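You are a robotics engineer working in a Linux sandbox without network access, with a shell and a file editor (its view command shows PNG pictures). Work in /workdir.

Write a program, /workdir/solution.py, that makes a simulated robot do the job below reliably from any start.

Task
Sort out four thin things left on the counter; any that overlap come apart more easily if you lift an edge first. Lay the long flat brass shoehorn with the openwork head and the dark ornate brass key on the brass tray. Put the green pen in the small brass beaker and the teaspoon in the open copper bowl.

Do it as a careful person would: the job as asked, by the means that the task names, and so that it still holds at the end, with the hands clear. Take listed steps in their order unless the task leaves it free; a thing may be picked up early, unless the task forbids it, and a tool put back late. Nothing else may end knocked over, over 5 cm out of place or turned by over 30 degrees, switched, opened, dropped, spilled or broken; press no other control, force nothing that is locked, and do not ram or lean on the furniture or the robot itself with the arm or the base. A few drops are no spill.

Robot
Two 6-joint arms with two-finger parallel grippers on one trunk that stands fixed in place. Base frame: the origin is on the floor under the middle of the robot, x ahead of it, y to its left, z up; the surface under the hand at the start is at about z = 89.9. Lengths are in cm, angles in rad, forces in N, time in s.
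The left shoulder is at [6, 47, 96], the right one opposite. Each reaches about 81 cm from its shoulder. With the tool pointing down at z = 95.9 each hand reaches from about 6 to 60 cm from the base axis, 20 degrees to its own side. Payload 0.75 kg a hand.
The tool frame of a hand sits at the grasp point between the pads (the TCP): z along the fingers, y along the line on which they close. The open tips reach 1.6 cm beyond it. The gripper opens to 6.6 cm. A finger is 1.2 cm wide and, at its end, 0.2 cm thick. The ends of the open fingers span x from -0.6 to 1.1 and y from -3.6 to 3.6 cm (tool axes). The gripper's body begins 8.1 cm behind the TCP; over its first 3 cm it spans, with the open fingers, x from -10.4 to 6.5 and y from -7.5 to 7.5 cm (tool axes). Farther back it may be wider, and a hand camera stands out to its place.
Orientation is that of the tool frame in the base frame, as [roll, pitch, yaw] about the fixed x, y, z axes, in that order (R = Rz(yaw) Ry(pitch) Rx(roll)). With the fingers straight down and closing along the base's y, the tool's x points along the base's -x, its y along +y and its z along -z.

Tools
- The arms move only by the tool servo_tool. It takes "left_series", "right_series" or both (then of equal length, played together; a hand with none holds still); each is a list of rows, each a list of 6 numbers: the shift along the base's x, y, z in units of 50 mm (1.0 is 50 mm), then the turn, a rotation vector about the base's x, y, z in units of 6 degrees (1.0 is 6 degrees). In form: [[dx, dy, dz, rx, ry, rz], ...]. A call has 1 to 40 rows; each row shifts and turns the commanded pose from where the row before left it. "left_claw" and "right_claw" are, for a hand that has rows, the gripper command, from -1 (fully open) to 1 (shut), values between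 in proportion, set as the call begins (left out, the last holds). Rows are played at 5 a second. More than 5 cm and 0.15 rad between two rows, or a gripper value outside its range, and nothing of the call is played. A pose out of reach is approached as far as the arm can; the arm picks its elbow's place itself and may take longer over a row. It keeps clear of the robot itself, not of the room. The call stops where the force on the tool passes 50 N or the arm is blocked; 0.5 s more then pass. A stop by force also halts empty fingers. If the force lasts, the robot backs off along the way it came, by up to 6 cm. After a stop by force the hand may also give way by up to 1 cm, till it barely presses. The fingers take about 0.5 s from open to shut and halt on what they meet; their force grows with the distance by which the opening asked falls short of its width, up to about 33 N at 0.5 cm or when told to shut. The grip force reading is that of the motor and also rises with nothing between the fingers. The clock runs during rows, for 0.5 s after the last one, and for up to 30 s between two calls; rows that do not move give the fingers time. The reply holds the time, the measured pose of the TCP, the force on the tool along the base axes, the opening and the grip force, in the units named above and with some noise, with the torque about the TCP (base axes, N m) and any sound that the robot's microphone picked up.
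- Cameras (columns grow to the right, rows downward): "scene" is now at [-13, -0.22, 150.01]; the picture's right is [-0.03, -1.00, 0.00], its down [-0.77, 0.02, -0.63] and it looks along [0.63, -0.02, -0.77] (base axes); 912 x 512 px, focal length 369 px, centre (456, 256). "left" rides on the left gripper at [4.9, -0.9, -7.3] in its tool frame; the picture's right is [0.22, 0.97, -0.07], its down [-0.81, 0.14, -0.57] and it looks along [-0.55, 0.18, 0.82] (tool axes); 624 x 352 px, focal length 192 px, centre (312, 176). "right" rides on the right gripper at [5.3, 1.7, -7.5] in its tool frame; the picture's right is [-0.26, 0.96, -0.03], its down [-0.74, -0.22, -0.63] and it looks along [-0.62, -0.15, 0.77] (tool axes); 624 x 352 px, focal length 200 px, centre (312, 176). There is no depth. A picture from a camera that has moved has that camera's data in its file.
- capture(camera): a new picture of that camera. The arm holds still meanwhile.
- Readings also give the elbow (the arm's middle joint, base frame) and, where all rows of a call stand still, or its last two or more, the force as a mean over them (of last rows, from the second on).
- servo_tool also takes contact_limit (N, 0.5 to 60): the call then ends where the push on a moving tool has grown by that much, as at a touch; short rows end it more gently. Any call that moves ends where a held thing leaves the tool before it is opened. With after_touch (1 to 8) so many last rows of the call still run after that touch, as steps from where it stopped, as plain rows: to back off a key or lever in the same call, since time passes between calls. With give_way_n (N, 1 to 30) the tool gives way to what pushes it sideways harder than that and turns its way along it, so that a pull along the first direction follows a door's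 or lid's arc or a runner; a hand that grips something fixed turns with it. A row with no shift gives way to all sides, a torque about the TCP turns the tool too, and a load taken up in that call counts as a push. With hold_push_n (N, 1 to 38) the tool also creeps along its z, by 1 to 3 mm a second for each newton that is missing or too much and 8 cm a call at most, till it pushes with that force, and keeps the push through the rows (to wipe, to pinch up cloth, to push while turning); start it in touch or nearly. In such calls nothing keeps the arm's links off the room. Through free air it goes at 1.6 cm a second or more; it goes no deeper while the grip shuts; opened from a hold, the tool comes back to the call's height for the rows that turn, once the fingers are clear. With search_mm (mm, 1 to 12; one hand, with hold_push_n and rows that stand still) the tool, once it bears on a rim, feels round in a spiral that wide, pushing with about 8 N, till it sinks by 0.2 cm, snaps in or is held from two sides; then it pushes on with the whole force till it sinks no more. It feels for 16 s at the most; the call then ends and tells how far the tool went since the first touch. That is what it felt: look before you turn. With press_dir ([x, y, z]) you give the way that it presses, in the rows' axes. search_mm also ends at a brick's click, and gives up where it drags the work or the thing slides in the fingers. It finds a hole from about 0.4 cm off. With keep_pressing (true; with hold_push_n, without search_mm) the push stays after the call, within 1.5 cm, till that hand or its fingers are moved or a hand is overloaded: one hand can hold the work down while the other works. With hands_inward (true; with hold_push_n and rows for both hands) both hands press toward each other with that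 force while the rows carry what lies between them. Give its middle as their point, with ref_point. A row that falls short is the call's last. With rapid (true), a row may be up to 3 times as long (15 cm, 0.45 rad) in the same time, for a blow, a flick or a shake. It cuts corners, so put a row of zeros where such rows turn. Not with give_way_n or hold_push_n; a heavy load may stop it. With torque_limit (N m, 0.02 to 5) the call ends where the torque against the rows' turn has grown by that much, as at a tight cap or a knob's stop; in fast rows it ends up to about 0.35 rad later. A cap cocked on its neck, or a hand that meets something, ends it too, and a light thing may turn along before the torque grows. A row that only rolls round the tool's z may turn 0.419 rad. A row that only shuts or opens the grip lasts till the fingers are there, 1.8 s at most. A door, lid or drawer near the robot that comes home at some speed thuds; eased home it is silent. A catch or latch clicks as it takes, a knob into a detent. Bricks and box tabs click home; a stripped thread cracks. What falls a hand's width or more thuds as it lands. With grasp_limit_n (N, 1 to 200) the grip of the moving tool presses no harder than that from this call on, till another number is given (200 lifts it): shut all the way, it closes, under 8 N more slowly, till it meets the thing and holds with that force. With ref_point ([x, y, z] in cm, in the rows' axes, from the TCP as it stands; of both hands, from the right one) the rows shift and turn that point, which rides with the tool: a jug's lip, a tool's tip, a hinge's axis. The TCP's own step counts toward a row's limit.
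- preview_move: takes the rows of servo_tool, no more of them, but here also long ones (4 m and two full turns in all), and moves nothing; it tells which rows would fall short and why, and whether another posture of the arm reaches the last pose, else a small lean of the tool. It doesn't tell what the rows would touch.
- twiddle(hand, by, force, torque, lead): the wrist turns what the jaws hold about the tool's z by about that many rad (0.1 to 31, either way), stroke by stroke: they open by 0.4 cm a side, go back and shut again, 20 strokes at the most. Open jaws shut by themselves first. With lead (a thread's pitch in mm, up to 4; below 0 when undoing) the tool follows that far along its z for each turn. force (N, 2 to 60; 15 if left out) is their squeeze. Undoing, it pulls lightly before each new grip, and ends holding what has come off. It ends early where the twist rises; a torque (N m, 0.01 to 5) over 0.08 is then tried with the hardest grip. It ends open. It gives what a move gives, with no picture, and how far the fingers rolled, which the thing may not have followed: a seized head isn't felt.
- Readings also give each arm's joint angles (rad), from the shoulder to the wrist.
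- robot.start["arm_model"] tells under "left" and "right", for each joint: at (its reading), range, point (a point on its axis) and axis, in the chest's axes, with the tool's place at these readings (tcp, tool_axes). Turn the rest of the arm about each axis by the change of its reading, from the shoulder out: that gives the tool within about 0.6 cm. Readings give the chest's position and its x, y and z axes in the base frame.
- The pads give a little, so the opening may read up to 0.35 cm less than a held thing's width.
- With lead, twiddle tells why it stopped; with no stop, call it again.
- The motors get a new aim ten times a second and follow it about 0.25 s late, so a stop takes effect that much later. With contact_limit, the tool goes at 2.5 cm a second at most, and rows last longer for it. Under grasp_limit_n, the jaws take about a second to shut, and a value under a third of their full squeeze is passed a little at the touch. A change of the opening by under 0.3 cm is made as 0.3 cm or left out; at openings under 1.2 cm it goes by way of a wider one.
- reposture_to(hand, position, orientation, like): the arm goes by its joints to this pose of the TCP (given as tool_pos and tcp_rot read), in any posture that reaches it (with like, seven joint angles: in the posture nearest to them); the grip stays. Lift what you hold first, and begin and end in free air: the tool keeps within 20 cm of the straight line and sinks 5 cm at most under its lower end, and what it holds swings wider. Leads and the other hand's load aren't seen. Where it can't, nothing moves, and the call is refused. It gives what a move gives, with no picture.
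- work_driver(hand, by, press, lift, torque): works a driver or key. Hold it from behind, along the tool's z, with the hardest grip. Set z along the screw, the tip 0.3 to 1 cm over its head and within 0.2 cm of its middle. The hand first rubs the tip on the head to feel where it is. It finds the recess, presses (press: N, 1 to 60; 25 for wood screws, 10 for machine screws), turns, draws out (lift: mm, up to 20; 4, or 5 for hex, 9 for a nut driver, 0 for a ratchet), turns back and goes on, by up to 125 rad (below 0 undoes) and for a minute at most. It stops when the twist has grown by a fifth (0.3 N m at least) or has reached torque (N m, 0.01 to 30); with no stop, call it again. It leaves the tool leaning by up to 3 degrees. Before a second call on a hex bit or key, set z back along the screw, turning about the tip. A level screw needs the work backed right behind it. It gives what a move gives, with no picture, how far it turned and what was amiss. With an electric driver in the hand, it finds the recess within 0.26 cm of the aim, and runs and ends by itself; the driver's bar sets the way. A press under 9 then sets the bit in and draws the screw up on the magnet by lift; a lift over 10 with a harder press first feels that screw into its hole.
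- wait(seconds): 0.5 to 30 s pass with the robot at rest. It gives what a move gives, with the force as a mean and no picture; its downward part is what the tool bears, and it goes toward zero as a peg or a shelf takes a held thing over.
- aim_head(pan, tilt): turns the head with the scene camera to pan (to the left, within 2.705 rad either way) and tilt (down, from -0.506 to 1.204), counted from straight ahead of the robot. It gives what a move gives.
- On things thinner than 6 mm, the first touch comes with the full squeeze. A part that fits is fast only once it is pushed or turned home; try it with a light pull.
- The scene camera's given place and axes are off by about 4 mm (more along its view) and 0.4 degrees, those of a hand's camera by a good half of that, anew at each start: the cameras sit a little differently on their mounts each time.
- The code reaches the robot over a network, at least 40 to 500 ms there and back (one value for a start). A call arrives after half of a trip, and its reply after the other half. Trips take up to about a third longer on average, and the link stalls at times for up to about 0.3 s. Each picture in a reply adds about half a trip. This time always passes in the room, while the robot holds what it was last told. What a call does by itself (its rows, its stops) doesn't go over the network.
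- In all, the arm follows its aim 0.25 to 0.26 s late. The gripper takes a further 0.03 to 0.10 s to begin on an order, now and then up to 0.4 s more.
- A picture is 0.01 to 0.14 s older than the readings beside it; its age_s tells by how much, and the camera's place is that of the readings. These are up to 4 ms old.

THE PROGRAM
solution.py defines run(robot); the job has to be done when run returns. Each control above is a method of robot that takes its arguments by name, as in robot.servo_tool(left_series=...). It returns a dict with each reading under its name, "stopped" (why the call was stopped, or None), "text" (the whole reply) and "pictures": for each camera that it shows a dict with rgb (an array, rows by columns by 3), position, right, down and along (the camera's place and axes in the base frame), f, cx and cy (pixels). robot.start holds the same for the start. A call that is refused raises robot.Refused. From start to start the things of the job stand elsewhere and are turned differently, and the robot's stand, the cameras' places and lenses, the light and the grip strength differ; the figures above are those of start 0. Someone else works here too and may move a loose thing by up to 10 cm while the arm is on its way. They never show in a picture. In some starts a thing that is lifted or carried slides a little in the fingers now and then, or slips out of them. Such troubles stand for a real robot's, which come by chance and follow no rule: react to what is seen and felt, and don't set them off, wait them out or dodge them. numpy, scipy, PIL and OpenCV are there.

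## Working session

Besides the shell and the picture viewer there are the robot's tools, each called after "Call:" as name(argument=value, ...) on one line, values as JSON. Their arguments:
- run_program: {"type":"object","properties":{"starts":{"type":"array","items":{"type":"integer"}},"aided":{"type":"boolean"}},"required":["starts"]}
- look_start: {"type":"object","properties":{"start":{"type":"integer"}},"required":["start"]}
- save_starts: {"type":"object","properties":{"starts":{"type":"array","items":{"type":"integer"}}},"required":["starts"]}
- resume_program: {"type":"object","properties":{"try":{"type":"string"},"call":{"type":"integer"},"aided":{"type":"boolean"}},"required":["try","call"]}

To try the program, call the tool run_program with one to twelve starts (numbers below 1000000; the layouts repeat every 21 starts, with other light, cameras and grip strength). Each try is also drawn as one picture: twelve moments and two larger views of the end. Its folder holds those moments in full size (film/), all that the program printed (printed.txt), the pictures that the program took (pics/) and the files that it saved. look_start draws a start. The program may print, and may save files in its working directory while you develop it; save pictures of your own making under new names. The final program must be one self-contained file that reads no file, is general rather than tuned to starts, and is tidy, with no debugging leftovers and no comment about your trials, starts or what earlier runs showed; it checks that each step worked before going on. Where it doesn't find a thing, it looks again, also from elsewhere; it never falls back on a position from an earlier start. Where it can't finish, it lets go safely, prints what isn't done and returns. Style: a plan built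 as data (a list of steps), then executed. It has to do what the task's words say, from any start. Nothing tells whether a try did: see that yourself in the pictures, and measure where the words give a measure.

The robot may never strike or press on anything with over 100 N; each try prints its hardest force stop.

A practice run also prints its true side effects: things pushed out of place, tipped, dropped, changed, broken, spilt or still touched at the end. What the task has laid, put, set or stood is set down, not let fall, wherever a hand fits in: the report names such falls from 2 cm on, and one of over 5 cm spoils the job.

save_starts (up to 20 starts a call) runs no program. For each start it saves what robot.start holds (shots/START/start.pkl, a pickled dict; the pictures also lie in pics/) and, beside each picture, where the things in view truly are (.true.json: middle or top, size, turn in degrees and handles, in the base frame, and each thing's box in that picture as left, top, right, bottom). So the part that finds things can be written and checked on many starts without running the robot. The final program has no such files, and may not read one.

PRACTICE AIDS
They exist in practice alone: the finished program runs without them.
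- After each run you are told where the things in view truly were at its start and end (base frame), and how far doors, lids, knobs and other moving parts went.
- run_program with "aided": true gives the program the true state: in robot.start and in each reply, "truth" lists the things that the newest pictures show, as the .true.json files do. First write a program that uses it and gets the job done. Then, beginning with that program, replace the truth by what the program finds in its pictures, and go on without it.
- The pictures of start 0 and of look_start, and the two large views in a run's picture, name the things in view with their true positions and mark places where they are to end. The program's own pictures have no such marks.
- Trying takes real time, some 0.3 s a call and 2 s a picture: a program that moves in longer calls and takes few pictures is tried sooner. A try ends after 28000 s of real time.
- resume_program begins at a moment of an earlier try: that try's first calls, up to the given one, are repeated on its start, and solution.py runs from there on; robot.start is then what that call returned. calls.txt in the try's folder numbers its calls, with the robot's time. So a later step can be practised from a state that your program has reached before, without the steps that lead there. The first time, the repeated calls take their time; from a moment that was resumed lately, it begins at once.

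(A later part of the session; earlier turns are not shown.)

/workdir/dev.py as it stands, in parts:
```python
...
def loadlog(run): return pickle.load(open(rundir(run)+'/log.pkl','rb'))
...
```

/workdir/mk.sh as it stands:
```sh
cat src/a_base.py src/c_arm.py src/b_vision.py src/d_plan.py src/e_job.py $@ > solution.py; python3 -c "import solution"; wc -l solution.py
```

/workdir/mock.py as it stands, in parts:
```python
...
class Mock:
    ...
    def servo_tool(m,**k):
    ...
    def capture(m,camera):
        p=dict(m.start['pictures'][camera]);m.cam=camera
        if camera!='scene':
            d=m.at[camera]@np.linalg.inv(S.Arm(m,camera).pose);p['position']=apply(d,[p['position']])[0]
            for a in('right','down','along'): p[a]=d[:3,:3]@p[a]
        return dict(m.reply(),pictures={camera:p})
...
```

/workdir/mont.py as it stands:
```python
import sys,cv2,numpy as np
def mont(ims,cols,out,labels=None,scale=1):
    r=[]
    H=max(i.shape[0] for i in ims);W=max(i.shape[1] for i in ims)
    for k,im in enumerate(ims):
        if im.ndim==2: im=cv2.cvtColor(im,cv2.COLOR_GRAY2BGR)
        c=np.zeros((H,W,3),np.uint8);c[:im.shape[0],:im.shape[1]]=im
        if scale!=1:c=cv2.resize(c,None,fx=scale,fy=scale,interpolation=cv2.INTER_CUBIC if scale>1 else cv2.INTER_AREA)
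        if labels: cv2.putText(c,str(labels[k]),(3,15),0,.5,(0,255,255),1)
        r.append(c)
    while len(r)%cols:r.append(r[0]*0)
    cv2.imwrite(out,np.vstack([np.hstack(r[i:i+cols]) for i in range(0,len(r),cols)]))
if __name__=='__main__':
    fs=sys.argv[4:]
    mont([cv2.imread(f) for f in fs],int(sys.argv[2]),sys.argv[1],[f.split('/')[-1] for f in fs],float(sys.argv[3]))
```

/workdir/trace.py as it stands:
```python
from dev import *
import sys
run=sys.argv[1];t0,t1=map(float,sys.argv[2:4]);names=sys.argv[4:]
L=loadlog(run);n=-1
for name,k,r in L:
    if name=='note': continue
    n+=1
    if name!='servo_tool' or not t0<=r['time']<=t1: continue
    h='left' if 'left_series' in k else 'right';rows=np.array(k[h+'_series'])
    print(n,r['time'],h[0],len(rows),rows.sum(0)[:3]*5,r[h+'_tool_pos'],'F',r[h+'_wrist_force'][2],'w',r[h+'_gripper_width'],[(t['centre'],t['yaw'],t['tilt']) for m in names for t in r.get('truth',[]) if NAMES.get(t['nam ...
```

View /workdir/runs/030_start228/film.png

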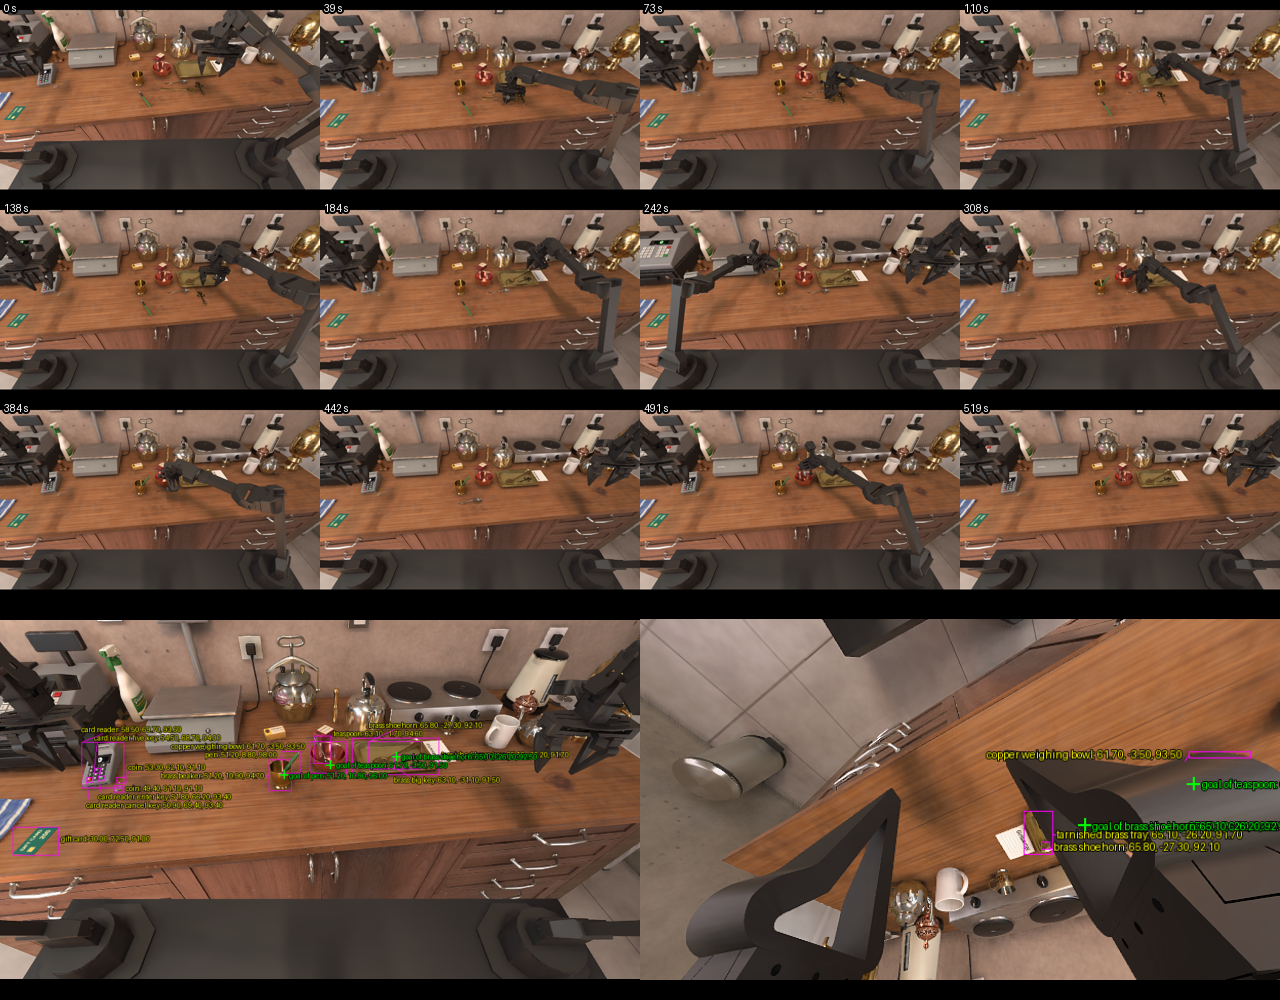

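```bash
cd /workdir && sed -n 140,215p runs/030_start228/calls.txt | tr '\n' ';'; echo; sed -n 110,215p runs/030_start260/calls.txt | tr '\n' ';'; python rep.py 31.228 31.260 | cut -c1-220; python trace.py 31.228 325 345 teaspoon | cut -c1-200
```

```text
140 293.3 s capture;141 296.2 s servo_tool;142 296.5 s capture;143 298.1 s servo_tool;144 299.3 s servo_tool;145 299.6 s capture;146 301.1 s servo_tool;147 302.2 s servo_tool;148 303.5 s servo_tool;149 304.7 s servo_tool;150 305.9 s servo_tool;151 307.0 s servo_tool;152 308.2 s servo_tool;153 309.5 s servo_tool;154 309.8 s capture;155 311.9 s servo_tool;156 313.8 s servo_tool;157 315.6 s servo_tool;158 319.6 s servo_tool;159 320.8 s servo_tool;160 322.2 s servo_tool;161 324.1 s servo_tool;162 325.8 s servo_tool;163 327.8 s servo_tool;164 329.6 s servo_tool;165 331.5 s servo_tool;166 332.9 s servo_tool;167 334.7 s servo_tool;168 336.4 s servo_tool;169 338.3 s servo_tool;170 338.6 s capture;171 349.9 s servo_tool;172 350.9 s servo_tool;173 352.7 s servo_tool;174 354.5 s servo_tool;175 356.4 s servo_tool;176 358.3 s servo_tool;177 360.1 s servo_tool;178 363.3 s servo_tool;179 366.6 s servo_tool;180 366.9 s capture;181 383.9 s servo_tool;182 384.1 s capture;183 384.8 s capture;184 387.6 s servo_tool;185 387.9 s capture;186 389.8 s servo_tool;187 390.1 s capture;188 391.6 s servo_tool;189 393.0 s servo_tool;190 394.4 s servo_tool;191 395.6 s servo_tool;192 396.8 s servo_tool;193 398.0 s servo_tool;194 399.2 s servo_tool;195 400.4 s servo_tool;196 401.6 s servo_tool;197 401.8 s capture;198 403.9 s servo_tool;199 405.1 s servo_tool;200 406.2 s servo_tool;201 408.0 s servo_tool;202 409.8 s servo_tool;203 411.7 s servo_tool;204 414.5 s servo_tool;205 417.7 s servo_tool;206 418.9 s servo_tool;207 420.3 s servo_tool;208 422.4 s servo_tool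;209 424.0 s servo_tool;210 425.1 s servo_tool;211 426.4 s servo_tool;212 428.2 s servo_tool;213 430.1 s servo_tool;214 431.9 s servo_tool;215 434.1 s servo_tool;
110 215.1 s servo_tool;111 215.3 s capture;112 217.9 s servo_tool;113 219.7 s servo_tool;114 221.5 s servo_tool;115 223.6 s servo_tool;116 228.4 s servo_tool;117 228.6 s capture;118 245.2 s servo_tool;119 245.5 s capture;120 246.0 s capture;121 248.8 s servo_tool;122 249.0 s capture;123 250.8 s servo_tool;124 252.0 s servo_tool;125 252.3 s capture;126 253.7 s servo_tool;127 254.9 s servo_tool;128 256.0 s servo_tool;129 257.4 s servo_tool;130 258.6 s servo_tool;131 259.7 s servo_tool;132 260.9 s servo_tool;133 262.1 s servo_tool;134 262.3 s capture;135 264.3 s servo_tool;136 266.1 s servo_tool;137 267.8 s servo_tool;138 276.7 s servo_tool;139 280.5 s servo_tool;140 282.6 s servo_tool;141 282.9 s capture;142 283.5 s capture;143 285.9 s servo_tool;144 286.1 s capture;145 288.2 s servo_tool;146 289.6 s servo_tool;147 289.9 s capture;148 290.5 s capture;149 292.9 s servo_tool;150 293.2 s capture;151 295.2 s servo_tool;152 296.6 s servo_tool;153 296.8 s capture;154 297.5 s capture;155 299.9 s servo_tool;156 300.1 s capture;157 302.1 s servo_tool;158 303.5 s servo_tool;159 303.7 s capture;160 304.3 s capture;161 306.7 s servo_tool;162 307.0 s capture;163 315.1 s servo_tool;164 316.6 s servo_tool;165 319.3 s servo_tool;166 320.2 s servo_tool;167 322.1 s servo_tool;168 323.8 s servo_tool;169 324.8 s servo_tool;170 326.6 s servo_tool;171 329.5 s servo_tool;172 335.8 s servo_tool;173 337.6 s servo_tool;174 341.4 s servo_tool;175 341.6 s capture;176 356.9 s servo_tool;177 357.1 s capture;178 357.6 s capture;179 360.2 s servo_tool;180 360.5 s capture;181 362.5 s servo_tool;182 364.2 s servo_tool;183 366.4 s servo_tool;184 372.3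 s servo_tool;185 372.6 s capture;186 387.1 s servo_tool;187 387.4 s capture;188 387.9 s capture;189 390.6 s servo_tool;190 390.9 s capture;191 392.7 s servo_tool;192 393.9 s servo_tool;193 395.1 s servo_tool;194 395.3 s capture;195 396.7 s servo_tool;196 397.9 s servo_tool;197 399.0 s servo_tool;198 400.3 s servo_tool;199 401.5 s servo_tool;200 402.7 s servo_tool;201 402.9 s capture;202 404.9 s servo_tool;203 406.7 s servo_tool;204 408.5 s servo_tool;205 416.1 s servo_tool;206 417.2 s servo_tool;207 417.5 s capture;208 419.4 s servo_tool;209 419.6 s capture;210 421.7 s servo_tool;211 423.5 s servo_tool;212 424.9 s servo_tool;213 425.1 s capture;214 425.7 s capture;215 428.1 s servo_tool;== 31.228
 #4 t7  co.48 be.71 bo.62 tr.72 pe.67A.67T.01 te.56A.16T.03 ke.70 sh.71A.72T.12 ke.70A.16T.14  lev -1.00 [2.16 0.47] BAD beaker [2.29 1.02] BAD bowl [2.28 1.05] BAD tray [2.45 0.16] BAD pen [1.91 1.31]
 #20 t44  co.47 be.71 bo.61 tr.73 pe.67A.67T.02 te.56A.58T.04 ke.70 sh.71A.72T.20 ke.70A.70T.15  lev -0.19 [1.3  0.65]
   shoehorn r>tray c2.5 g1.7 l9 c-2 s-1| 0.71 0.58 0.35 0.38 0.32 e[-0.1  0.3 -0. ] w0.73 off[-0.7 -1.4] m0.52/0.2 m0.42/0.4 down dz-0.1 sag2.0 w0.73 err[ 0.6 -1.2 -0. ] 
 #60 t125  co.48 be.71 bo.62 tr.67 pe.67A.67T.03 te.56A.57T.11 ke.71 sh.57A.47T.53 ke.71A.71T.16  lev -0.19 [ 0.57 -0.74]
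   key r>tray c0.9 g-0.5 l-0 c0 s-1| 0.71 0.73 0.47 0.48 0.45 e[0.1 0.1 0.1] w0.91 off[-0.7 -1.1] m0.56/0.1 m0.44/0.2 down dz-0.2 sag0.7 w0.91 err[ 0.8 -0.4 -0.1] 
 #98 t189  co.48 be.71 bo.62 tr.59 pe.68A.68T.04 te.56A.58T.15 ke.61 sh.54A.48T.56 ke.61A.61T.61  lev -0.19 [ 0.61 -0.22]
   pen l>beaker c1.6 g-2.6 l1 c0 s+1| 0.52 0.56 0.56 0.53 0.52 e[-0.2 -0.   0. ] w1.08 off[-0.9 -1. ] pen[1.4 1.3 2. ] H0.49 H0.52 pen[ 0.4 -0.3 -0.1] m0.69/0.1 m0.36/0.1 down dz0.1 sag0.1 w1.08 err[ 0.8 -0.5 -0.1] 
 #147 t278  co.48 be.68 bo.62 tr.59 peV.32 pe.14A.05T.05 te.55A.59T.13 ke.57 sh.55A.46T.50 ke.57A.56T.57  lev -0.19 [ 0.45 -0.27]
   teaspoon r>bowl c2.8 g0.3 l-15 c-5 s+1| 0.60 0.65 0.60 0.52 0.42 e[ 0.4  0.  -0.1] w0.49 off[-0.9 -0.3] m0.46/0.3 m0.34/0.2 down dz-0.4 sag0.6 w0.49 err[ 0.4  0.3 -0.2] 
 #192 t359  co.47 be.69 bo.61 tr.59 peV.35 pe.10A.11T.03 teV.30 te.13A.08T.15 ke.62 sh.54A.48T.55 ke.62A.63T.61  lev -0.19 [0.45 0.46]
== 31.260
 #4 t7  co.43 be.59 bo.59 tr.68 pe.61A.61T.02 te.60A.15T.19 ke.61 sh.72A.72T.18 ke.61A.20T.14  lev -0.40 [-0.45  0.44]
 #21 t44  co.43 be.59 bo.59 tr.68 pe.60A.61T.02 te.61A.62T.17 ke.61 sh.71A.72T.19 ke.61A.62T.14  lev 0.06 [-0.83  0.55]
   shoehorn r>tray c2.3 g1.7 l13 c0 s-1| 0.71 0.49 0.34 0.33 0.29 e[0.1 0.3 0.1] w0.72 off[0.9 0.1] m0.42/0.2 m0.32/0.1 down dz-0.3 sag2.8 w0.72 err[ 0.1  0.3 -0.8] 
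 #56 t115  co.44 be.59 bo.59 tr.60 pe.60A.61T.04 te.55A.57T.20 ke.65 sh.52A.57T.56 ke.65A.66T.15  lev 0.06 [-0.12  0.73]
   key r>tray c1.4 g-0.5 l2 c0 s-1| 0.65 0.73 0.52 0.49 0.42 e[0.1 0.2 0. ] w0.89 off[ 1.1 -0.3] m0.52/0.2 m0.41/0.3 down dz-0.3 sag0.9 w0.89 err[ 0.5  0.4 -0.5] 
 #94 t177  co.43 be.59 bo.59 tr.54 pe.61A.61T.04 te.56A.57T.21 ke.53 sh.52A.58T.54 ke.53A.54T.53  lev 0.06 [0.12 0.4 ]
   pen l>beaker c3.7 g2.6 l-14 c-4 s+1| 0.61 0.69 0.68 0.69 0.65 e[-0.3 -0.1  0.1] w0.84 off[ 0.4 -0.8] pen[-0.2  0.2 -0.3] H0.18 pen[-0.2  0.2 -0.3] m0.68/0.0 m0.47/0.4 down dz-0.0 sag0.2 w0.84 err[ 0.1  0.4 -0.2] 
 #142 t265  co.47 be.58 bo.59 tr.54 peV.16 pe.11A.07T.04 te.60A.60T.20 ke.53 sh.53A.54T.54 ke.53A.53T.53  lev 0.06 [-0.59 -0.08]
   teaspoon r>bowl c1.5 g0.3 l7 c7 s-1| 0.62 0.53 0.52 0.49 0.46 e[0.3 0.1 0.1] w0.43 off[0.7 0. ] m0.49/0.1 m0.35/0.2 down dz0.1 sag-0.3 w0.46 err[ 0.5  0.6 -0.2] 
 #186 t347  co.47 be.60 bo.55 tr.53 peV.15 pe.08A.10T.04 teV.51 te.16A.09T.13 ke.53 sh.53A.58T.53 ke.53A.53T.53  lev 0.06 [-0.22  0.8 ]
172 326.5 r 4 [ 0.05 -0.03  1.38] [61.47, -2.02, 103.16] F -8.8 w 0.49 [([61.9, -1.8, 102.9], -143.0, 46)]
175 329.8 r 7 [ 1.09 -0.06 -2.5 ] [62.23, -2.1, 102.53] F 7.4 w 0.49 [([62.7, -1.8, 102.3], -143.0, 47)]
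176 331.9 r 7 [ 0.33  0.02 -2.5 ] [62.61, -2.04, 99.97] F 6.2 w 0.49 [([63.1, -1.8, 99.8], -143.0, 47)]
177 334.0 r 6 [-0.05 -0.04 -2.24] [62.55, -2.14, 97.79] F 7.2 w 0.49 [([63.1, -1.9, 97.6], -143.0, 47)]
178 335.4 r 3 [ 0.01  0.06 -0.72] [62.66, -2.08, 96.94] F 6.5 w 0.49 [([63.2, -1.9, 96.7], -143.0, 47)]
179 336.6 r 2 [-0.1  -0.   -0.37] [62.58, -2.19, 96.36] F 6.3 w 0.49 [([63.2, -2.0, 96.1], -143.0, 47)]
182 339.4 r 4 [0. 0. 0.] [62.56, -2.18, 96.3] F 6.2 w 1.68 [([63.1, -1.9, 94.6], -143.0, 29)]
183 341.3 r 5 [-0.01 -0.01  0.6 ] [62.55, -2.15, 96.31] F 1.2 w 1.68 [([63.1, -1.9, 94.6], -143.0, 29)]
184 343.1 r 5 [-0.01 -0.01  0.59] [62.49, -2.1, 96.15] F -0.5 w 1.68 [([63.1, -1.9, 94.6], -143.0, 29)]
185 344.8 r 5 [-0.02 -0.02  0.75] [62.47, -2.21, 95.99] F -2.0 w 1.68 [([63.1, -1.9, 94.6], -143.0, 29)]
```

```bash
cd /workdir && cat > solution.py <<'E'
import numpy as np
def show(tag,r):
    print(tag,r['time'],r['stopped'])
    for h in('left','right'):
        print('  ',h,*[f"{k} {r[h+'_'+k]}" for k in('tool_pos','tcp_rot','wrist_force','torque','gripper_width','joint angles','elbow')])
    print('  ',[(t['name'],t['centre'],t['yaw'],t['tilt']) for t in r.get('truth',[]) if t['name'] in('pen','teaspoon','brass beaker')])
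def run(robot):
    show('start',robot.start)
    for c in('scene','left','right'): robot.capture(camera=c)
    show('wait',robot.wait(seconds=1))
E
python - <<'E'
from dev import *
L=loadlog('31.228');n=-1
for name,k,r in L:
    if name=='servo_tool' and 305<r['time']<345: print(r['time'],r['right_tool_pos'],r['right_wrist_force'],r['right_joint angles'])
E
```

```text
306.0 [51.89, -12.15, 92.51] [24.9, 16.0, 12.7] [0.607, 0.906, 0.0, 0.579, 0.122, 1.637, -1.157]
307.2 [51.89, -12.15, 92.5] [22.9, 15.1, 15.9] [0.607, 0.895, 0.0, 0.6, 0.122, 1.62, -1.157]
308.5 [51.9, -12.16, 92.49] [21.0, 13.4, 17.1] [0.607, 0.888, 0.0, 0.616, 0.122, 1.607, -1.157]
309.7 [51.88, -12.17, 92.49] [21.6, 15.3, 18.4] [0.607, 0.874, 0.0, 0.642, 0.122, 1.588, -1.159]
310.9 [51.89, -12.17, 92.48] [20.1, 12.4, 19.6] [0.607, 0.873, 0.0, 0.644, 0.122, 1.585, -1.159]
313.2 [52.12, -12.17, 92.48] [3.8, 2.6, 10.3] [0.606, 0.874, 0.0, 0.644, 0.12, 1.574, -1.161]
315.5 [51.95, -12.21, 92.95] [8.8, 6.1, -5.5] [0.606, 0.862, 0.0, 0.651, 0.124, 1.58, -1.164]
317.3 [51.93, -12.1, 95.58] [14.1, 8.2, -1.6] [0.607, 0.82, 0.0, 0.646, 0.124, 1.585, -1.162]
323.1 [61.51, -2.07, 104.58] [12.8, 8.2, 7.8] [0.649, 0.798, 0.0, 0.653, 0.157, 0.763, -0.182]
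324.9 [61.51, -2.05, 101.69] [20.1, 14.0, 5.7] [0.651, 0.792, 0.0, 0.749, 0.164, 0.682, -0.194]
326.5 [61.47, -2.02, 103.16] [-16.9, -13.5, -8.8] [0.653, 0.796, 0.0, 0.696, 0.157, 0.73, -0.187]
329.8 [62.23, -2.1, 102.53] [3.4, 2.3, 7.4] [0.642, 0.812, 0.0, 0.7, 0.183, 0.689, -0.218]
331.9 [62.61, -2.04, 99.97] [2.1, 3.1, 6.2] [0.639, 0.829, 0.0, 0.754, 0.208, 0.62, -0.248]
334.0 [62.55, -2.14, 97.79] [4.4, 4.6, 7.2] [0.637, 0.827, 0.0, 0.829, 0.234, 0.548, -0.279]
335.4 [62.66, -2.08, 96.94] [5.0, 3.9, 6.5] [0.637, 0.838, 0.0, 0.838, 0.239, 0.529, -0.284]
336.6 [62.58, -2.19, 96.36] [6.0, 5.3, 6.3] [0.637, 0.838, 0.0, 0.855, 0.243, 0.515, -0.29]
339.4 [62.56, -2.18, 96.3] [6.4, 5.6, 6.2] [0.637, 0.838, 0.0, 0.859, 0.243, 0.511, -0.293]
341.3 [62.55, -2.15, 96.31] [-0.6, 1.0, 1.2] [0.637, 0.838, 0.0, 0.859, 0.246, 0.511, -0.297]
343.1 [62.49, -2.1, 96.15] [-2.5, -1.8, -0.5] [0.637, 0.838, 0.0, 0.862, 0.257, 0.51, -0.304]
344.8 [62.47, -2.21, 95.99] [5.1, 3.9, -2.0] [0.637, 0.838, 0.0, 0.862, 0.244, 0.517, -0.291]
```

Call:
resume_program(try="030_start228", call=158, aided=true)

```text
start 228: the program ran to its end; ended at 323 s after 4 calls; force stops 1, the hardest at 50 N; side effects: teaspoon is still touched; picture: runs/032_start228/film.png
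truly, at the start (base frame, cm): brass big key middle [46.3, -26.2, 91.2], turned -84.0 degrees; tarnished brass tray middle [65.1, -26.2, 91.7], turned -84.0 degrees; teaspoon middle [51.5, -12.1, 91.7], turned -84.0 degrees; copper weighing bowl middle [61.7, -3.4, 93.5], turned 150.0 degrees; brass shoehorn middle [45.4, -14.0, 91.2], turned -4.0 degrees; pen middle [38.1, 6.6, 91.5], turned 30.0 degrees; brass beaker middle [51.2, 11.0, 94.7], turned -93.0 degrees; coin middle [49.4, 61.1, 91.1], turned -84.0 degrees; gift card middle [30.0, 72.5, 91.0], turned -4.0 degrees; card reader enter key middle [51.8, 66.2, 93.4], slid to -0.0 (shut 0.0, open 0.2); coin middle [53.3, 62.1, 91.1], turned -84.0 degrees; card reader cancel key middle [50.9, 69.4, 93.4], slid to -0.0 (shut 0.0, open 0.2); card reader five key middle [54.5, 68.7, 94.0], slid to -0.0 (shut 0.0, open 0.2); card reader middle [58.5, 69.7, 93.6], turned -76.0 degrees
truly, at the end (base frame, cm): brass big key middle [63.1, -31.1, 91.5], turned -156.0 degrees; tarnished brass tray middle [65.1, -26.2, 91.7], turned -84.0 degrees; teaspoon middle [56.7, -6.4, 104.6], turned -117.0 degrees; copper weighing bowl middle [61.7, -3.4, 93.5], turned 150.0 degrees; brass shoehorn middle [65.8, -27.3, 92.1], turned -146.0 degrees; pen middle [51.2, 8.8, 98.0], turned 86.0 degrees; brass beaker middle [51.2, 10.9, 94.7], turned -93.0 degrees; red polishing bar middle [78.3, -2.3, 92.4], turned -41.0 degrees; steel stove kettle lid middle [86.2, -18.3, 104.5], turned -174.0 degrees; counter kettle bail middle [86.4, -18.3, 108.8], turned to 0.0 degrees (shut 0.0, open 70.0); steel stove kettle middle [84.4, -18.5, 97.1], turned -174.0 degrees; loose brass pestle middle [88.9, -7.0, 97.9], turned -73.0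 degrees; beeswax bar middle [78.4, 16.0, 92.4], turned -69.0 degrees; coin middle [49.4, 61.1, 91.1], turned -84.0 degrees; gift card middle [30.0, 72.5, 91.0], turned -4.0 degrees; card reader enter key middle [51.8, 66.2, 93.4], slid to -0.0 (shut 0.0, open 0.2)
truly, parts that move: card reader enter key slides from 0 (shut) to 2 (open) mm: -0 at the start, -0 to -0 on the way, -0 at the end; card reader cancel key slides from 0 (shut) to 2 (open) mm: -0 at the start, -0 to -0 on the way, -0 at the end; card reader five key slides from 0 (shut) to 2 (open) mm: -0 at the start, -0 to -0 on the way, -0 at the end; right stock cupboard door turns from 0 (shut) to 108 (open) degrees: 0 at the start, 0 to 0 on the way, 0 at the end; counter kettle bail turns from 0 (shut) to 70 (open) degrees: 0 at the start, 0 to 0 on the way, 0 at the end; left hot plate heat dial turns from 210 (shut) to 0 (open) degrees: 210 at the start, 210 to 210 on the way, 210 at the end; left stock cupboard door turns from 0 (shut) to 108 (open) degrees: 0 at the start, 0 to 0 on the way, 0 at the end; shop scale tare button slides from 0 (shut) to 2 (open) mm: -0 at the start, -0 to -0 on the way, -0 at the end
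start 319.6 stopped in row 16 (right hand): the force on the tool passed its limit at 50 N (the readings are from after the stop); the commanded pose is now the measured one
   left tool_pos [30.32, 47.19, 116.5] tcp_rot [-3.138, -0.009, 3.138] wrist_force [-1.5, 0.7, -2.0] torque [-0.02, -0.31, -0.02] gripper_width 6.58 joint angles [-0.01, -0.319, 0.0, 1.546, 0.003, 1.923, -0.014] elbow [2.19, 46.99, 126.42]
   right tool_pos [56.52, -6.81, 105.21] tcp_rot [-2.967, 0.515, -1.92] wrist_force [20.8, 16.0, 11.8] torque [0.31, -0.24, -0.04] gripper_width 0.45 joint angles [0.634, 0.956, 0.0, 0.131, 0.124, 1.527, -0.515] elbow [28.5, -30.5, 108.4]
   [('teaspoon', [56.7, -6.4, 104.6], -117.0, 23), ('pen', [51.2, 8.8, 98.0], 86.0, 57), ('brass beaker', [51.2, 10.9, 94.7], -93.0, 0)]
wait 322.7 None
   left tool_pos [30.32, 47.19, 116.5] tcp_rot [-3.138, -0.009, 3.138] wrist_force [-1.1, -0.2, -2.3] torque [-0.05, -0.3, -0.01] gripper_width 6.58 joint angles [-0.01, -0.319, 0.0, 1.546, 0.003, 1.923, -0.014] elbow [2.19, 46.99, 126.42]
   right tool_pos [56.53, -6.86, 105.08] tcp_rot [-2.969, 0.511, -1.921] wrist_force [22.7, 16.9, 12.9] torque [0.36, -0.24, -0.05] gripper_width 0.45 joint angles [0.634, 0.956, 0.0, 0.134, 0.124, 1.527, -0.515] elbow [28.5, -30.5, 108.4]
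   [('teaspoon', [56.7, -6.4, 104.6], -117.0, 23), ('pen', [51.2, 8.8, 98.0], 86.0, 57), ('brass beaker', [51.2, 10.9, 94.7], -93.0, 0)]
```

```bash
cd /workdir && sh mk.sh && cat dev.py | head -40 && cat > t50.py <<'E'
from dev import *
import glob,pickle
for d in sorted(glob.glob('runs/02[2-5]_*/log.pkl')+glob.glob('runs/031_*/log.pkl')):
    L=pickle.load(open(d,'rb'));out=[]
    for h in('left','right'):
        q=[];F=[]
        for name,k,r in L:
            if name=='servo_tool' and h+'_series' in k:
                q.append(r[h+'_joint angles'][3]);F.append(np.linalg.norm(r[h+'_wrist_force']))
        q=np.array(q);F=np.array(F);i=F.argmax()
        out.append(f"{h[0]} qmin {q.min():.2f} Fmax {F.max():4.0f} at q {q[i]:.2f}  k={np.percentile((F*np.sin(np.minimum(q,1.57)))[q<1.0],90) if (q<1).any() else 0:4.1f}")
    print(d[5:17],*out,sep=' | ')
E
python t50.py
```

```text
1162 solution.py
import numpy as np,cv2,pickle,json,glob
from scipy.spatial.transform import Rotation as Rot
from mont import mont
np.set_printoptions(precision=2,suppress=True,linewidth=200)
def project(p,P):
    d=np.asarray(P,float)-p['position']; z=d@p['along']
    z=np.where(z>1e-3,z,1e-3)
    return np.stack([p['cx']+p['f']*(d@p['right'])/z-.5,p['cy']+p['f']*(d@p['down'])/z-.5],-1)
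def rect(p,z,x0,x1,y0,y1,res):
    xs=np.arange(x1,x0,-res);ys=np.arange(y1,y0,-res)
    X,Y=np.meshgrid(xs,ys,indexing='ij')
    uv=project(p,np.stack([X,Y,X*0+z],-1)).astype(np.float32)
    im=cv2.remap(np.ascontiguousarray(p['rgb'][...,::-1]),uv[...,0],uv[...,1],cv2.INTER_CUBIC)
    return im,(lambda q:(int(round((y1-q[1])/res)),int(round((x1-q[0])/res))))
def axis(t):
    a=t['yaw']+(-90 if t['name']=='brass shoehorn' else 90 if t['name']=='brass big key' else 0)
    L,W=(t['size'][2],t['size'][0]) if t['name'] in('brass shoehorn','brass big key') else t['size'][:2]
    return np.radians(a),L,W
def drawtruth(im,px,truth):
    for t in truth:
        if 'size' not in t: continue
        a,L,W=axis(t);u=np.array([np.cos(a),np.sin(a)]);v=np.array([-u[1],u[0]]);c=np.array(t['centre'][:2])
        cv2.polylines(im,[np.array([px(c+i*u*L/2+j*v*W/2) for i,j in((1,1),(1,-1),(-1,-1),(-1,1))])],True,(255,255,0),1)
        cv2.line(im,px(c),px(c+u*L/2),(255,0,0),1)
def itemview(p,t,z,L,W,res=0.025,off=(0,0,0),grid=True):
    a,_,_=axis(t);a+=np.radians(off[2]);u=np.array([np.cos(a),np.sin(a),0]);v=np.array([-u[1],u[0],0]);c=np.array([*t['centre'][:2],z])+off[0]*u+off[1]*v
    U,V=np.meshgrid(np.arange(-L,L,res),np.arange(W,-W,-res))
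    uv=project(p,c+U[...,None]*u+V[...,None]*v).astype(np.float32)
    im=cv2.remap(np.ascontiguousarray(p['rgb'][...,::-1]),uv[...,0],uv[...,1],cv2.INTER_CUBIC)
    if grid:
        for i in range(-int(L),int(L)+1):
            for j in range(-int(W),int(W)+1):
                cv2.circle(im,(int((i+L)/res),int((W-j)/res)),1 if i%5 or j%5 else 3,(255,255,0),-1)
    return im
NAMES={'brass big key':'key','brass shoehorn':'shoehorn','pen':'pen','teaspoon':'teaspoon','brass beaker':'beaker','copper weighing bowl':'bowl','tarnished brass tray':'tray'}
def shots(run):
    """every picture of a run with tag, readings and truth"""
    L=loadlog(run);T={};tag=('start',{});out=[]
    for name,k,r in L:
        if name=='note': tag=(k,r);continue
022_start155 | l qmin 0.52 Fmax   35 at q 0.52  k=21.2 | r qmin 0.69 Fmax   32 at q 0.86  k=20.6
022_start22/ | l qmin 0.56 Fmax   35 at q 0.64  k=22.6 | r qmin 0.52 Fmax   35 at q 0.59  k=19.4
022_start37/ | l qmin 0.76 Fmax   31 at q 0.77  k=22.0 | r qmin 0.50 Fmax   37 at q 0.85  k=21.1
023_start22/ | l qmin 1.00 Fmax   24 at q 1.18  k= 0.0 | r qmin 0.66 Fmax   35 at q 0.80  k=20.3
023_start32/ | l qmin 0.90 Fmax   28 at q 0.99  k=22.5 | r qmin 0.50 Fmax   36 at q 0.64  k=19.0
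023_start35/ | l qmin 0.62 Fmax   36 at q 0.62  k=20.3 | r qmin 0.72 Fmax   35 at q 0.72  k=21.5
023_start43/ | l qmin 0.91 Fmax   26 at q 0.93  k=20.8 | r qmin 0.23 Fmax   34 at q 0.58  k=19.7
023_start48/ | l qmin 0.77 Fmax   28 at q 1.02  k=16.5 | r qmin 0.50 Fmax   31 at q 1.14  k=20.7
023_start58/ | l qmin 0.69 Fmax   38 at q 0.77  k=23.8 | r qmin 0.63 Fmax   33 at q 0.71  k=21.8
024_start189 | l qmin 0.98 Fmax   31 at q 0.98  k=25.6 | r qmin 0.65 Fmax   36 at q 0.70  k=22.3
024_start190 | l qmin 0.99 Fmax   22 at q 1.85  k=13.8 | r qmin 0.38 Fmax   38 at q 0.67  k=20.5
024_start191 | l qmin 0.62 Fmax   37 at q 0.81  k=23.1 | r qmin 0.60 Fmax   37 at q 0.83  k=24.5
024_start192 | l qmin 0.81 Fmax   33 at q 0.81  k=23.8 | r qmin 0.65 Fmax   29 at q 0.98  k=18.0
024_start193 | l qmin 0.34 Fmax   35 at q 0.66  k=20.3 | r qmin 0.64 Fmax   35 at q 1.05  k=22.1
024_start194 | l qmin 0.78 Fmax   31 at q 0.89  k=23.5 | r qmin 0.55 Fmax   37 at q 0.72  k=23.8
024_start195 | l qmin 0.97 Fmax   23 at q 1.09  k= 9.9 | r qmin 0.64 Fmax   35 at q 0.78  k=21.6
024_start196 | l qmin 0.54 Fmax   40 at q 0.72  k=21.5 | r qmin 0.62 Fmax   34 at q 0.80  k=20.8
024_start197 | l qmin 0.41 Fmax   37 at q 0.69  k=18.4 | r qmin 0.64 Fmax   37 at q 0.69  k=21.3
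024_start198 | l qmin 0.71 Fmax   36 at q 0.89  k=20.8 | r qmin 0.51 Fmax   40 at q 0.71  k=23.9
024_start199 | l qmin 0.72 Fmax   29 at q 0.77  k=20.1 | r qmin 0.68 Fmax   37 at q 0.75  k=23.0
024_start205 | l qmin 0.49 Fmax   36 at q 0.66  k=22.0 | r qmin 0.70 Fmax   30 at q 1.00  k=19.1
025_start190 | l qmin 0.99 Fmax   27 at q 1.16  k=20.1 | r qmin 0.56 Fmax   32 at q 0.87  k=21.0
025_start191 | l qmin 0.69 Fmax   35 at q 0.69  k=12.3 | r qmin 0.78 Fmax   38 at q 0.78  k=23.9
025_start195 | l qmin 0.99 Fmax   22 at q 1.23  k= 6.2 | r qmin 0.56 Fmax   35 at q 0.83  k=20.5
025_start74/ | l qmin 0.88 Fmax   29 at q 0.95  k=23.0 | r qmin 0.53 Fmax   34 at q 0.82  k=21.1
025_start75/ | l qmin 1.08 Fmax   25 at q 1.20  k= 0.0 | r qmin 0.56 Fmax   38 at q 0.76  k=23.7
025_start76/ | l qmin 0.69 Fmax   30 at q 0.85  k=22.2 | r qmin 0.71 Fmax   34 at q 0.71  k=16.4
025_start77/ | l qmin 0.50 Fmax   35 at q 0.67  k=19.5 | r qmin 0.76 Fmax   33 at q 0.76  k=22.5
025_start78/ | l qmin 0.72 Fmax   33 at q 0.72  k=24.6 | r qmin 0.54 Fmax   33 at q 0.84  k=20.6
025_start79/ | l qmin 0.68 Fmax   35 at q 0.83  k=22.6 | r qmin 0.78 Fmax   26 at q 1.07  k=15.0
025_start80/ | l qmin 0.75 Fmax   26 at q 0.90  k=17.1 | r qmin 0.65 Fmax   35 at q 0.65  k=21.6
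025_start81/ | l qmin 0.70 Fmax   31 at q 0.86  k=23.9 | r qmin 0.77 Fmax   30 at q 1.04  k=20.3
025_start82/ | l qmin 0.69 Fmax   33 at q 0.80  k=21.9 | r qmin 0.63 Fmax   32 at q 0.93  k=19.1
031_start220 | l qmin 0.27 Fmax   31 at q 0.73  k=19.3 | r qmin 0.65 Fmax   36 at q 0.77  k=24.3
031_start228 | l qmin 0.84 Fmax   30 at q 0.84  k=23.0 | r qmin 0.53 Fmax   36 at q 0.83  k=22.3
031_start260 | l qmin 0.59 Fmax   33 at q 0.81  k=20.6 | r qmin 0.57 Fmax   36 at q 0.71  k=19.6
```

```bash
cd /workdir && cat > solution.py <<'E'
import numpy as np
def show(tag,r):
    h='right'
    print(tag,r['time'],r['stopped'],*[f"{r[h+'_'+k]}" for k in('tool_pos','wrist_force','joint angles')])
def run(robot):
    show('start',robot.start)
    d=np.array([-50.5,-40.2,0]);d/=np.linalg.norm(d)
    print(robot.preview_move(right_series=[[*(-d*2),0,0,0]])['text'][:600])
    for step,n in((0.1,5),(0.1,5),(0.2,5),(0.2,5),(-0.2,5),(-0.2,5),(-0.1,5),(0.5,5),(-0.5,5),(1.25,2),(-1.25,2)):
        show(f'{step}x{n}',robot.servo_tool(right_series=[[*(d*step/5),0,0,0]]*n+[[0]*6]))
E
```

```text
(no output)
```

Call:
resume_program(try="030_start228", call=158)

```text
start 228: the program ran to its end; ended at 335 s after 12 calls; force stops 7, the hardest at 50 N; side effects: teaspoon is still touched; picture: runs/033_start228/film.png
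truly, at the start (base frame, cm): brass big key middle [46.3, -26.2, 91.2], turned -84.0 degrees; tarnished brass tray middle [65.1, -26.2, 91.7], turned -84.0 degrees; teaspoon middle [51.5, -12.1, 91.7], turned -84.0 degrees; copper weighing bowl middle [61.7, -3.4, 93.5], turned 150.0 degrees; brass shoehorn middle [45.4, -14.0, 91.2], turned -4.0 degrees; pen middle [38.1, 6.6, 91.5], turned 30.0 degrees; brass beaker middle [51.2, 11.0, 94.7], turned -93.0 degrees; coin middle [49.4, 61.1, 91.1], turned -84.0 degrees; gift card middle [30.0, 72.5, 91.0], turned -4.0 degrees; card reader enter key middle [51.8, 66.2, 93.4], slid to -0.0 (shut 0.0, open 0.2); coin middle [53.3, 62.1, 91.1], turned -84.0 degrees; card reader cancel key middle [50.9, 69.4, 93.4], slid to -0.0 (shut 0.0, open 0.2); card reader five key middle [54.5, 68.7, 94.0], slid to -0.0 (shut 0.0, open 0.2); card reader middle [58.5, 69.7, 93.6], turned -76.0 degrees
truly, at the end (base frame, cm): brass big key middle [63.1, -31.1, 91.5], turned -156.0 degrees; tarnished brass tray middle [65.1, -26.2, 91.7], turned -84.0 degrees; teaspoon middle [53.7, -8.9, 96.2], turned -118.0 degrees; copper weighing bowl middle [61.7, -3.4, 93.5], turned 150.0 degrees; brass shoehorn middle [65.8, -27.3, 92.1], turned -146.0 degrees; pen middle [51.2, 8.8, 98.0], turned 86.0 degrees; brass beaker middle [51.2, 10.9, 94.7], turned -93.0 degrees; red polishing bar middle [78.3, -2.3, 92.4], turned -41.0 degrees; steel stove kettle middle [84.4, -18.5, 97.1], turned -174.0 degrees; steel stove kettle lid middle [86.2, -18.3, 104.5], turned -174.0 degrees; coin middle [49.4, 61.1, 91.1], turned -84.0 degrees; loose brass pestle middle [88.9, -7.0, 97.9], turned -73.0 degrees; beeswax bar middle [78.4, 16.0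, 92.4], turned -69.0 degrees; counter kettle bail middle [86.4, -18.3, 108.8], turned to 0.0 degrees (shut 0.0, open 70.0); gift card middle [30.0, 72.5, 91.0], turned -4.0 degrees; card reader enter key middle [51.8, 66.2, 93.4], slid to -0.0 (shut 0.0, open 0.2)
truly, parts that move: card reader enter key slides from 0 (shut) to 2 (open) mm: -0 at the start, -0 to -0 on the way, -0 at the end; card reader cancel key slides from 0 (shut) to 2 (open) mm: -0 at the start, -0 to -0 on the way, -0 at the end; card reader five key slides from 0 (shut) to 2 (open) mm: -0 at the start, -0 to -0 on the way, -0 at the end; counter kettle bail turns from 0 (shut) to 70 (open) degrees: 0 at the start, 0 to 0 on the way, 0 at the end
opped in row 16 (right hand): the force on the tool passed its limit at 50 N (the readings are from after the stop); the commanded pose is now the measured one [56.52, -6.81, 105.21] [20.8, 16.0, 11.8] [0.634, 0.956, 0.0, 0.131, 0.124, 1.527, -0.515]
right hand would fall short: row 1 (row 1: the arm is stretched; short by 9.8 cm and 0.0 rad; no clear posture reaches the last pose from here)
0.1x5 321.3 stopped in row 4 (right hand): the force on the tool passed its limit at 50 N (the readings are from after the stop); the commanded pose is now the measured one [56.26, -7.09, 104.84] [11.8, 8.6, 9.1] [0.634, 0.955, 0.0, 0.14, 0.122, 1.546, -0.515]
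0.1x5 322.7 stopped in row 3 (right hand): the force on the tool passed its limit at 50 N (the readings are from after the stop); the commanded pose is now the measured one [55.81, -7.46, 102.55] [33.7, 24.0, 21.3] [0.634, 0.99, 0.0, 0.129, 0.12, 1.595, -0.511]
0.2x5 323.9 stopped in row 3 (right hand): the force on the tool passed its limit at 50 N (the readings are from after the stop); the commanded pose is now the measured one [55.77, -7.51, 101.19] [-5.1, -3.7, -6.3] [0.634, 1.005, 0.0, 0.14, 0.12, 1.602, -0.51]
0.2x5 325.3 stopped in row 4 (right hand): the force on the tool passed its limit at 50 N (the readings are from after the stop); the commanded pose is now the measured one [55.14, -7.99, 100.48] [17.2, 13.4, 12.4] [0.634, 1.012, 0.0, 0.136, 0.119, 1.648, -0.51]
-0.2x5 326.6 None [55.24, -7.93, 100.32] [3.2, 0.8, 1.0] [0.634, 1.014, 0.0, 0.14, 0.119, 1.641, -0.508]
-0.2x5 327.8 None [55.45, -7.77, 98.84] [-4.9, -3.6, -10.4] [0.634, 1.03, 0.0, 0.157, 0.12, 1.623, -0.51]
-0.1x5 329.4 None [55.46, -7.75, 98.71] [-1.9, -1.2, -8.9] [0.634, 1.025, 0.0, 0.171, 0.119, 1.613, -0.51]
0.5x5 330.9 stopped in row 4 (right hand): the force on the tool passed its limit at 50 N (the readings are from after the stop); the commanded pose is now the measured one [54.49, -8.53, 98.88] [13.3, 10.0, 8.4] [0.634, 1.031, 0.0, 0.141, 0.117, 1.691, -0.51]
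-0.5x5 331.8 None [54.84, -8.29, 97.91] [-6.9, -4.8, -10.9] [0.634, 1.045, 0.0, 0.147, 0.117, 1.67, -0.508]
1.25x2 333.6 stopped in row 3 (right hand): the force on the tool passed its limit at 50 N (the readings are from after the stop); the commanded pose is now the measured one [53.33, -9.51, 97.87] [35.0, 24.0, 18.5] [0.634, 1.047, 0.0, 0.129, 0.115, 1.778, -0.508]
-1.25x2 334.6 None [53.6, -9.3, 96.91] [-5.7, -5.7, -7.5] [0.634, 1.056, 0.0, 0.147, 0.113, 1.752, -0.506]
```

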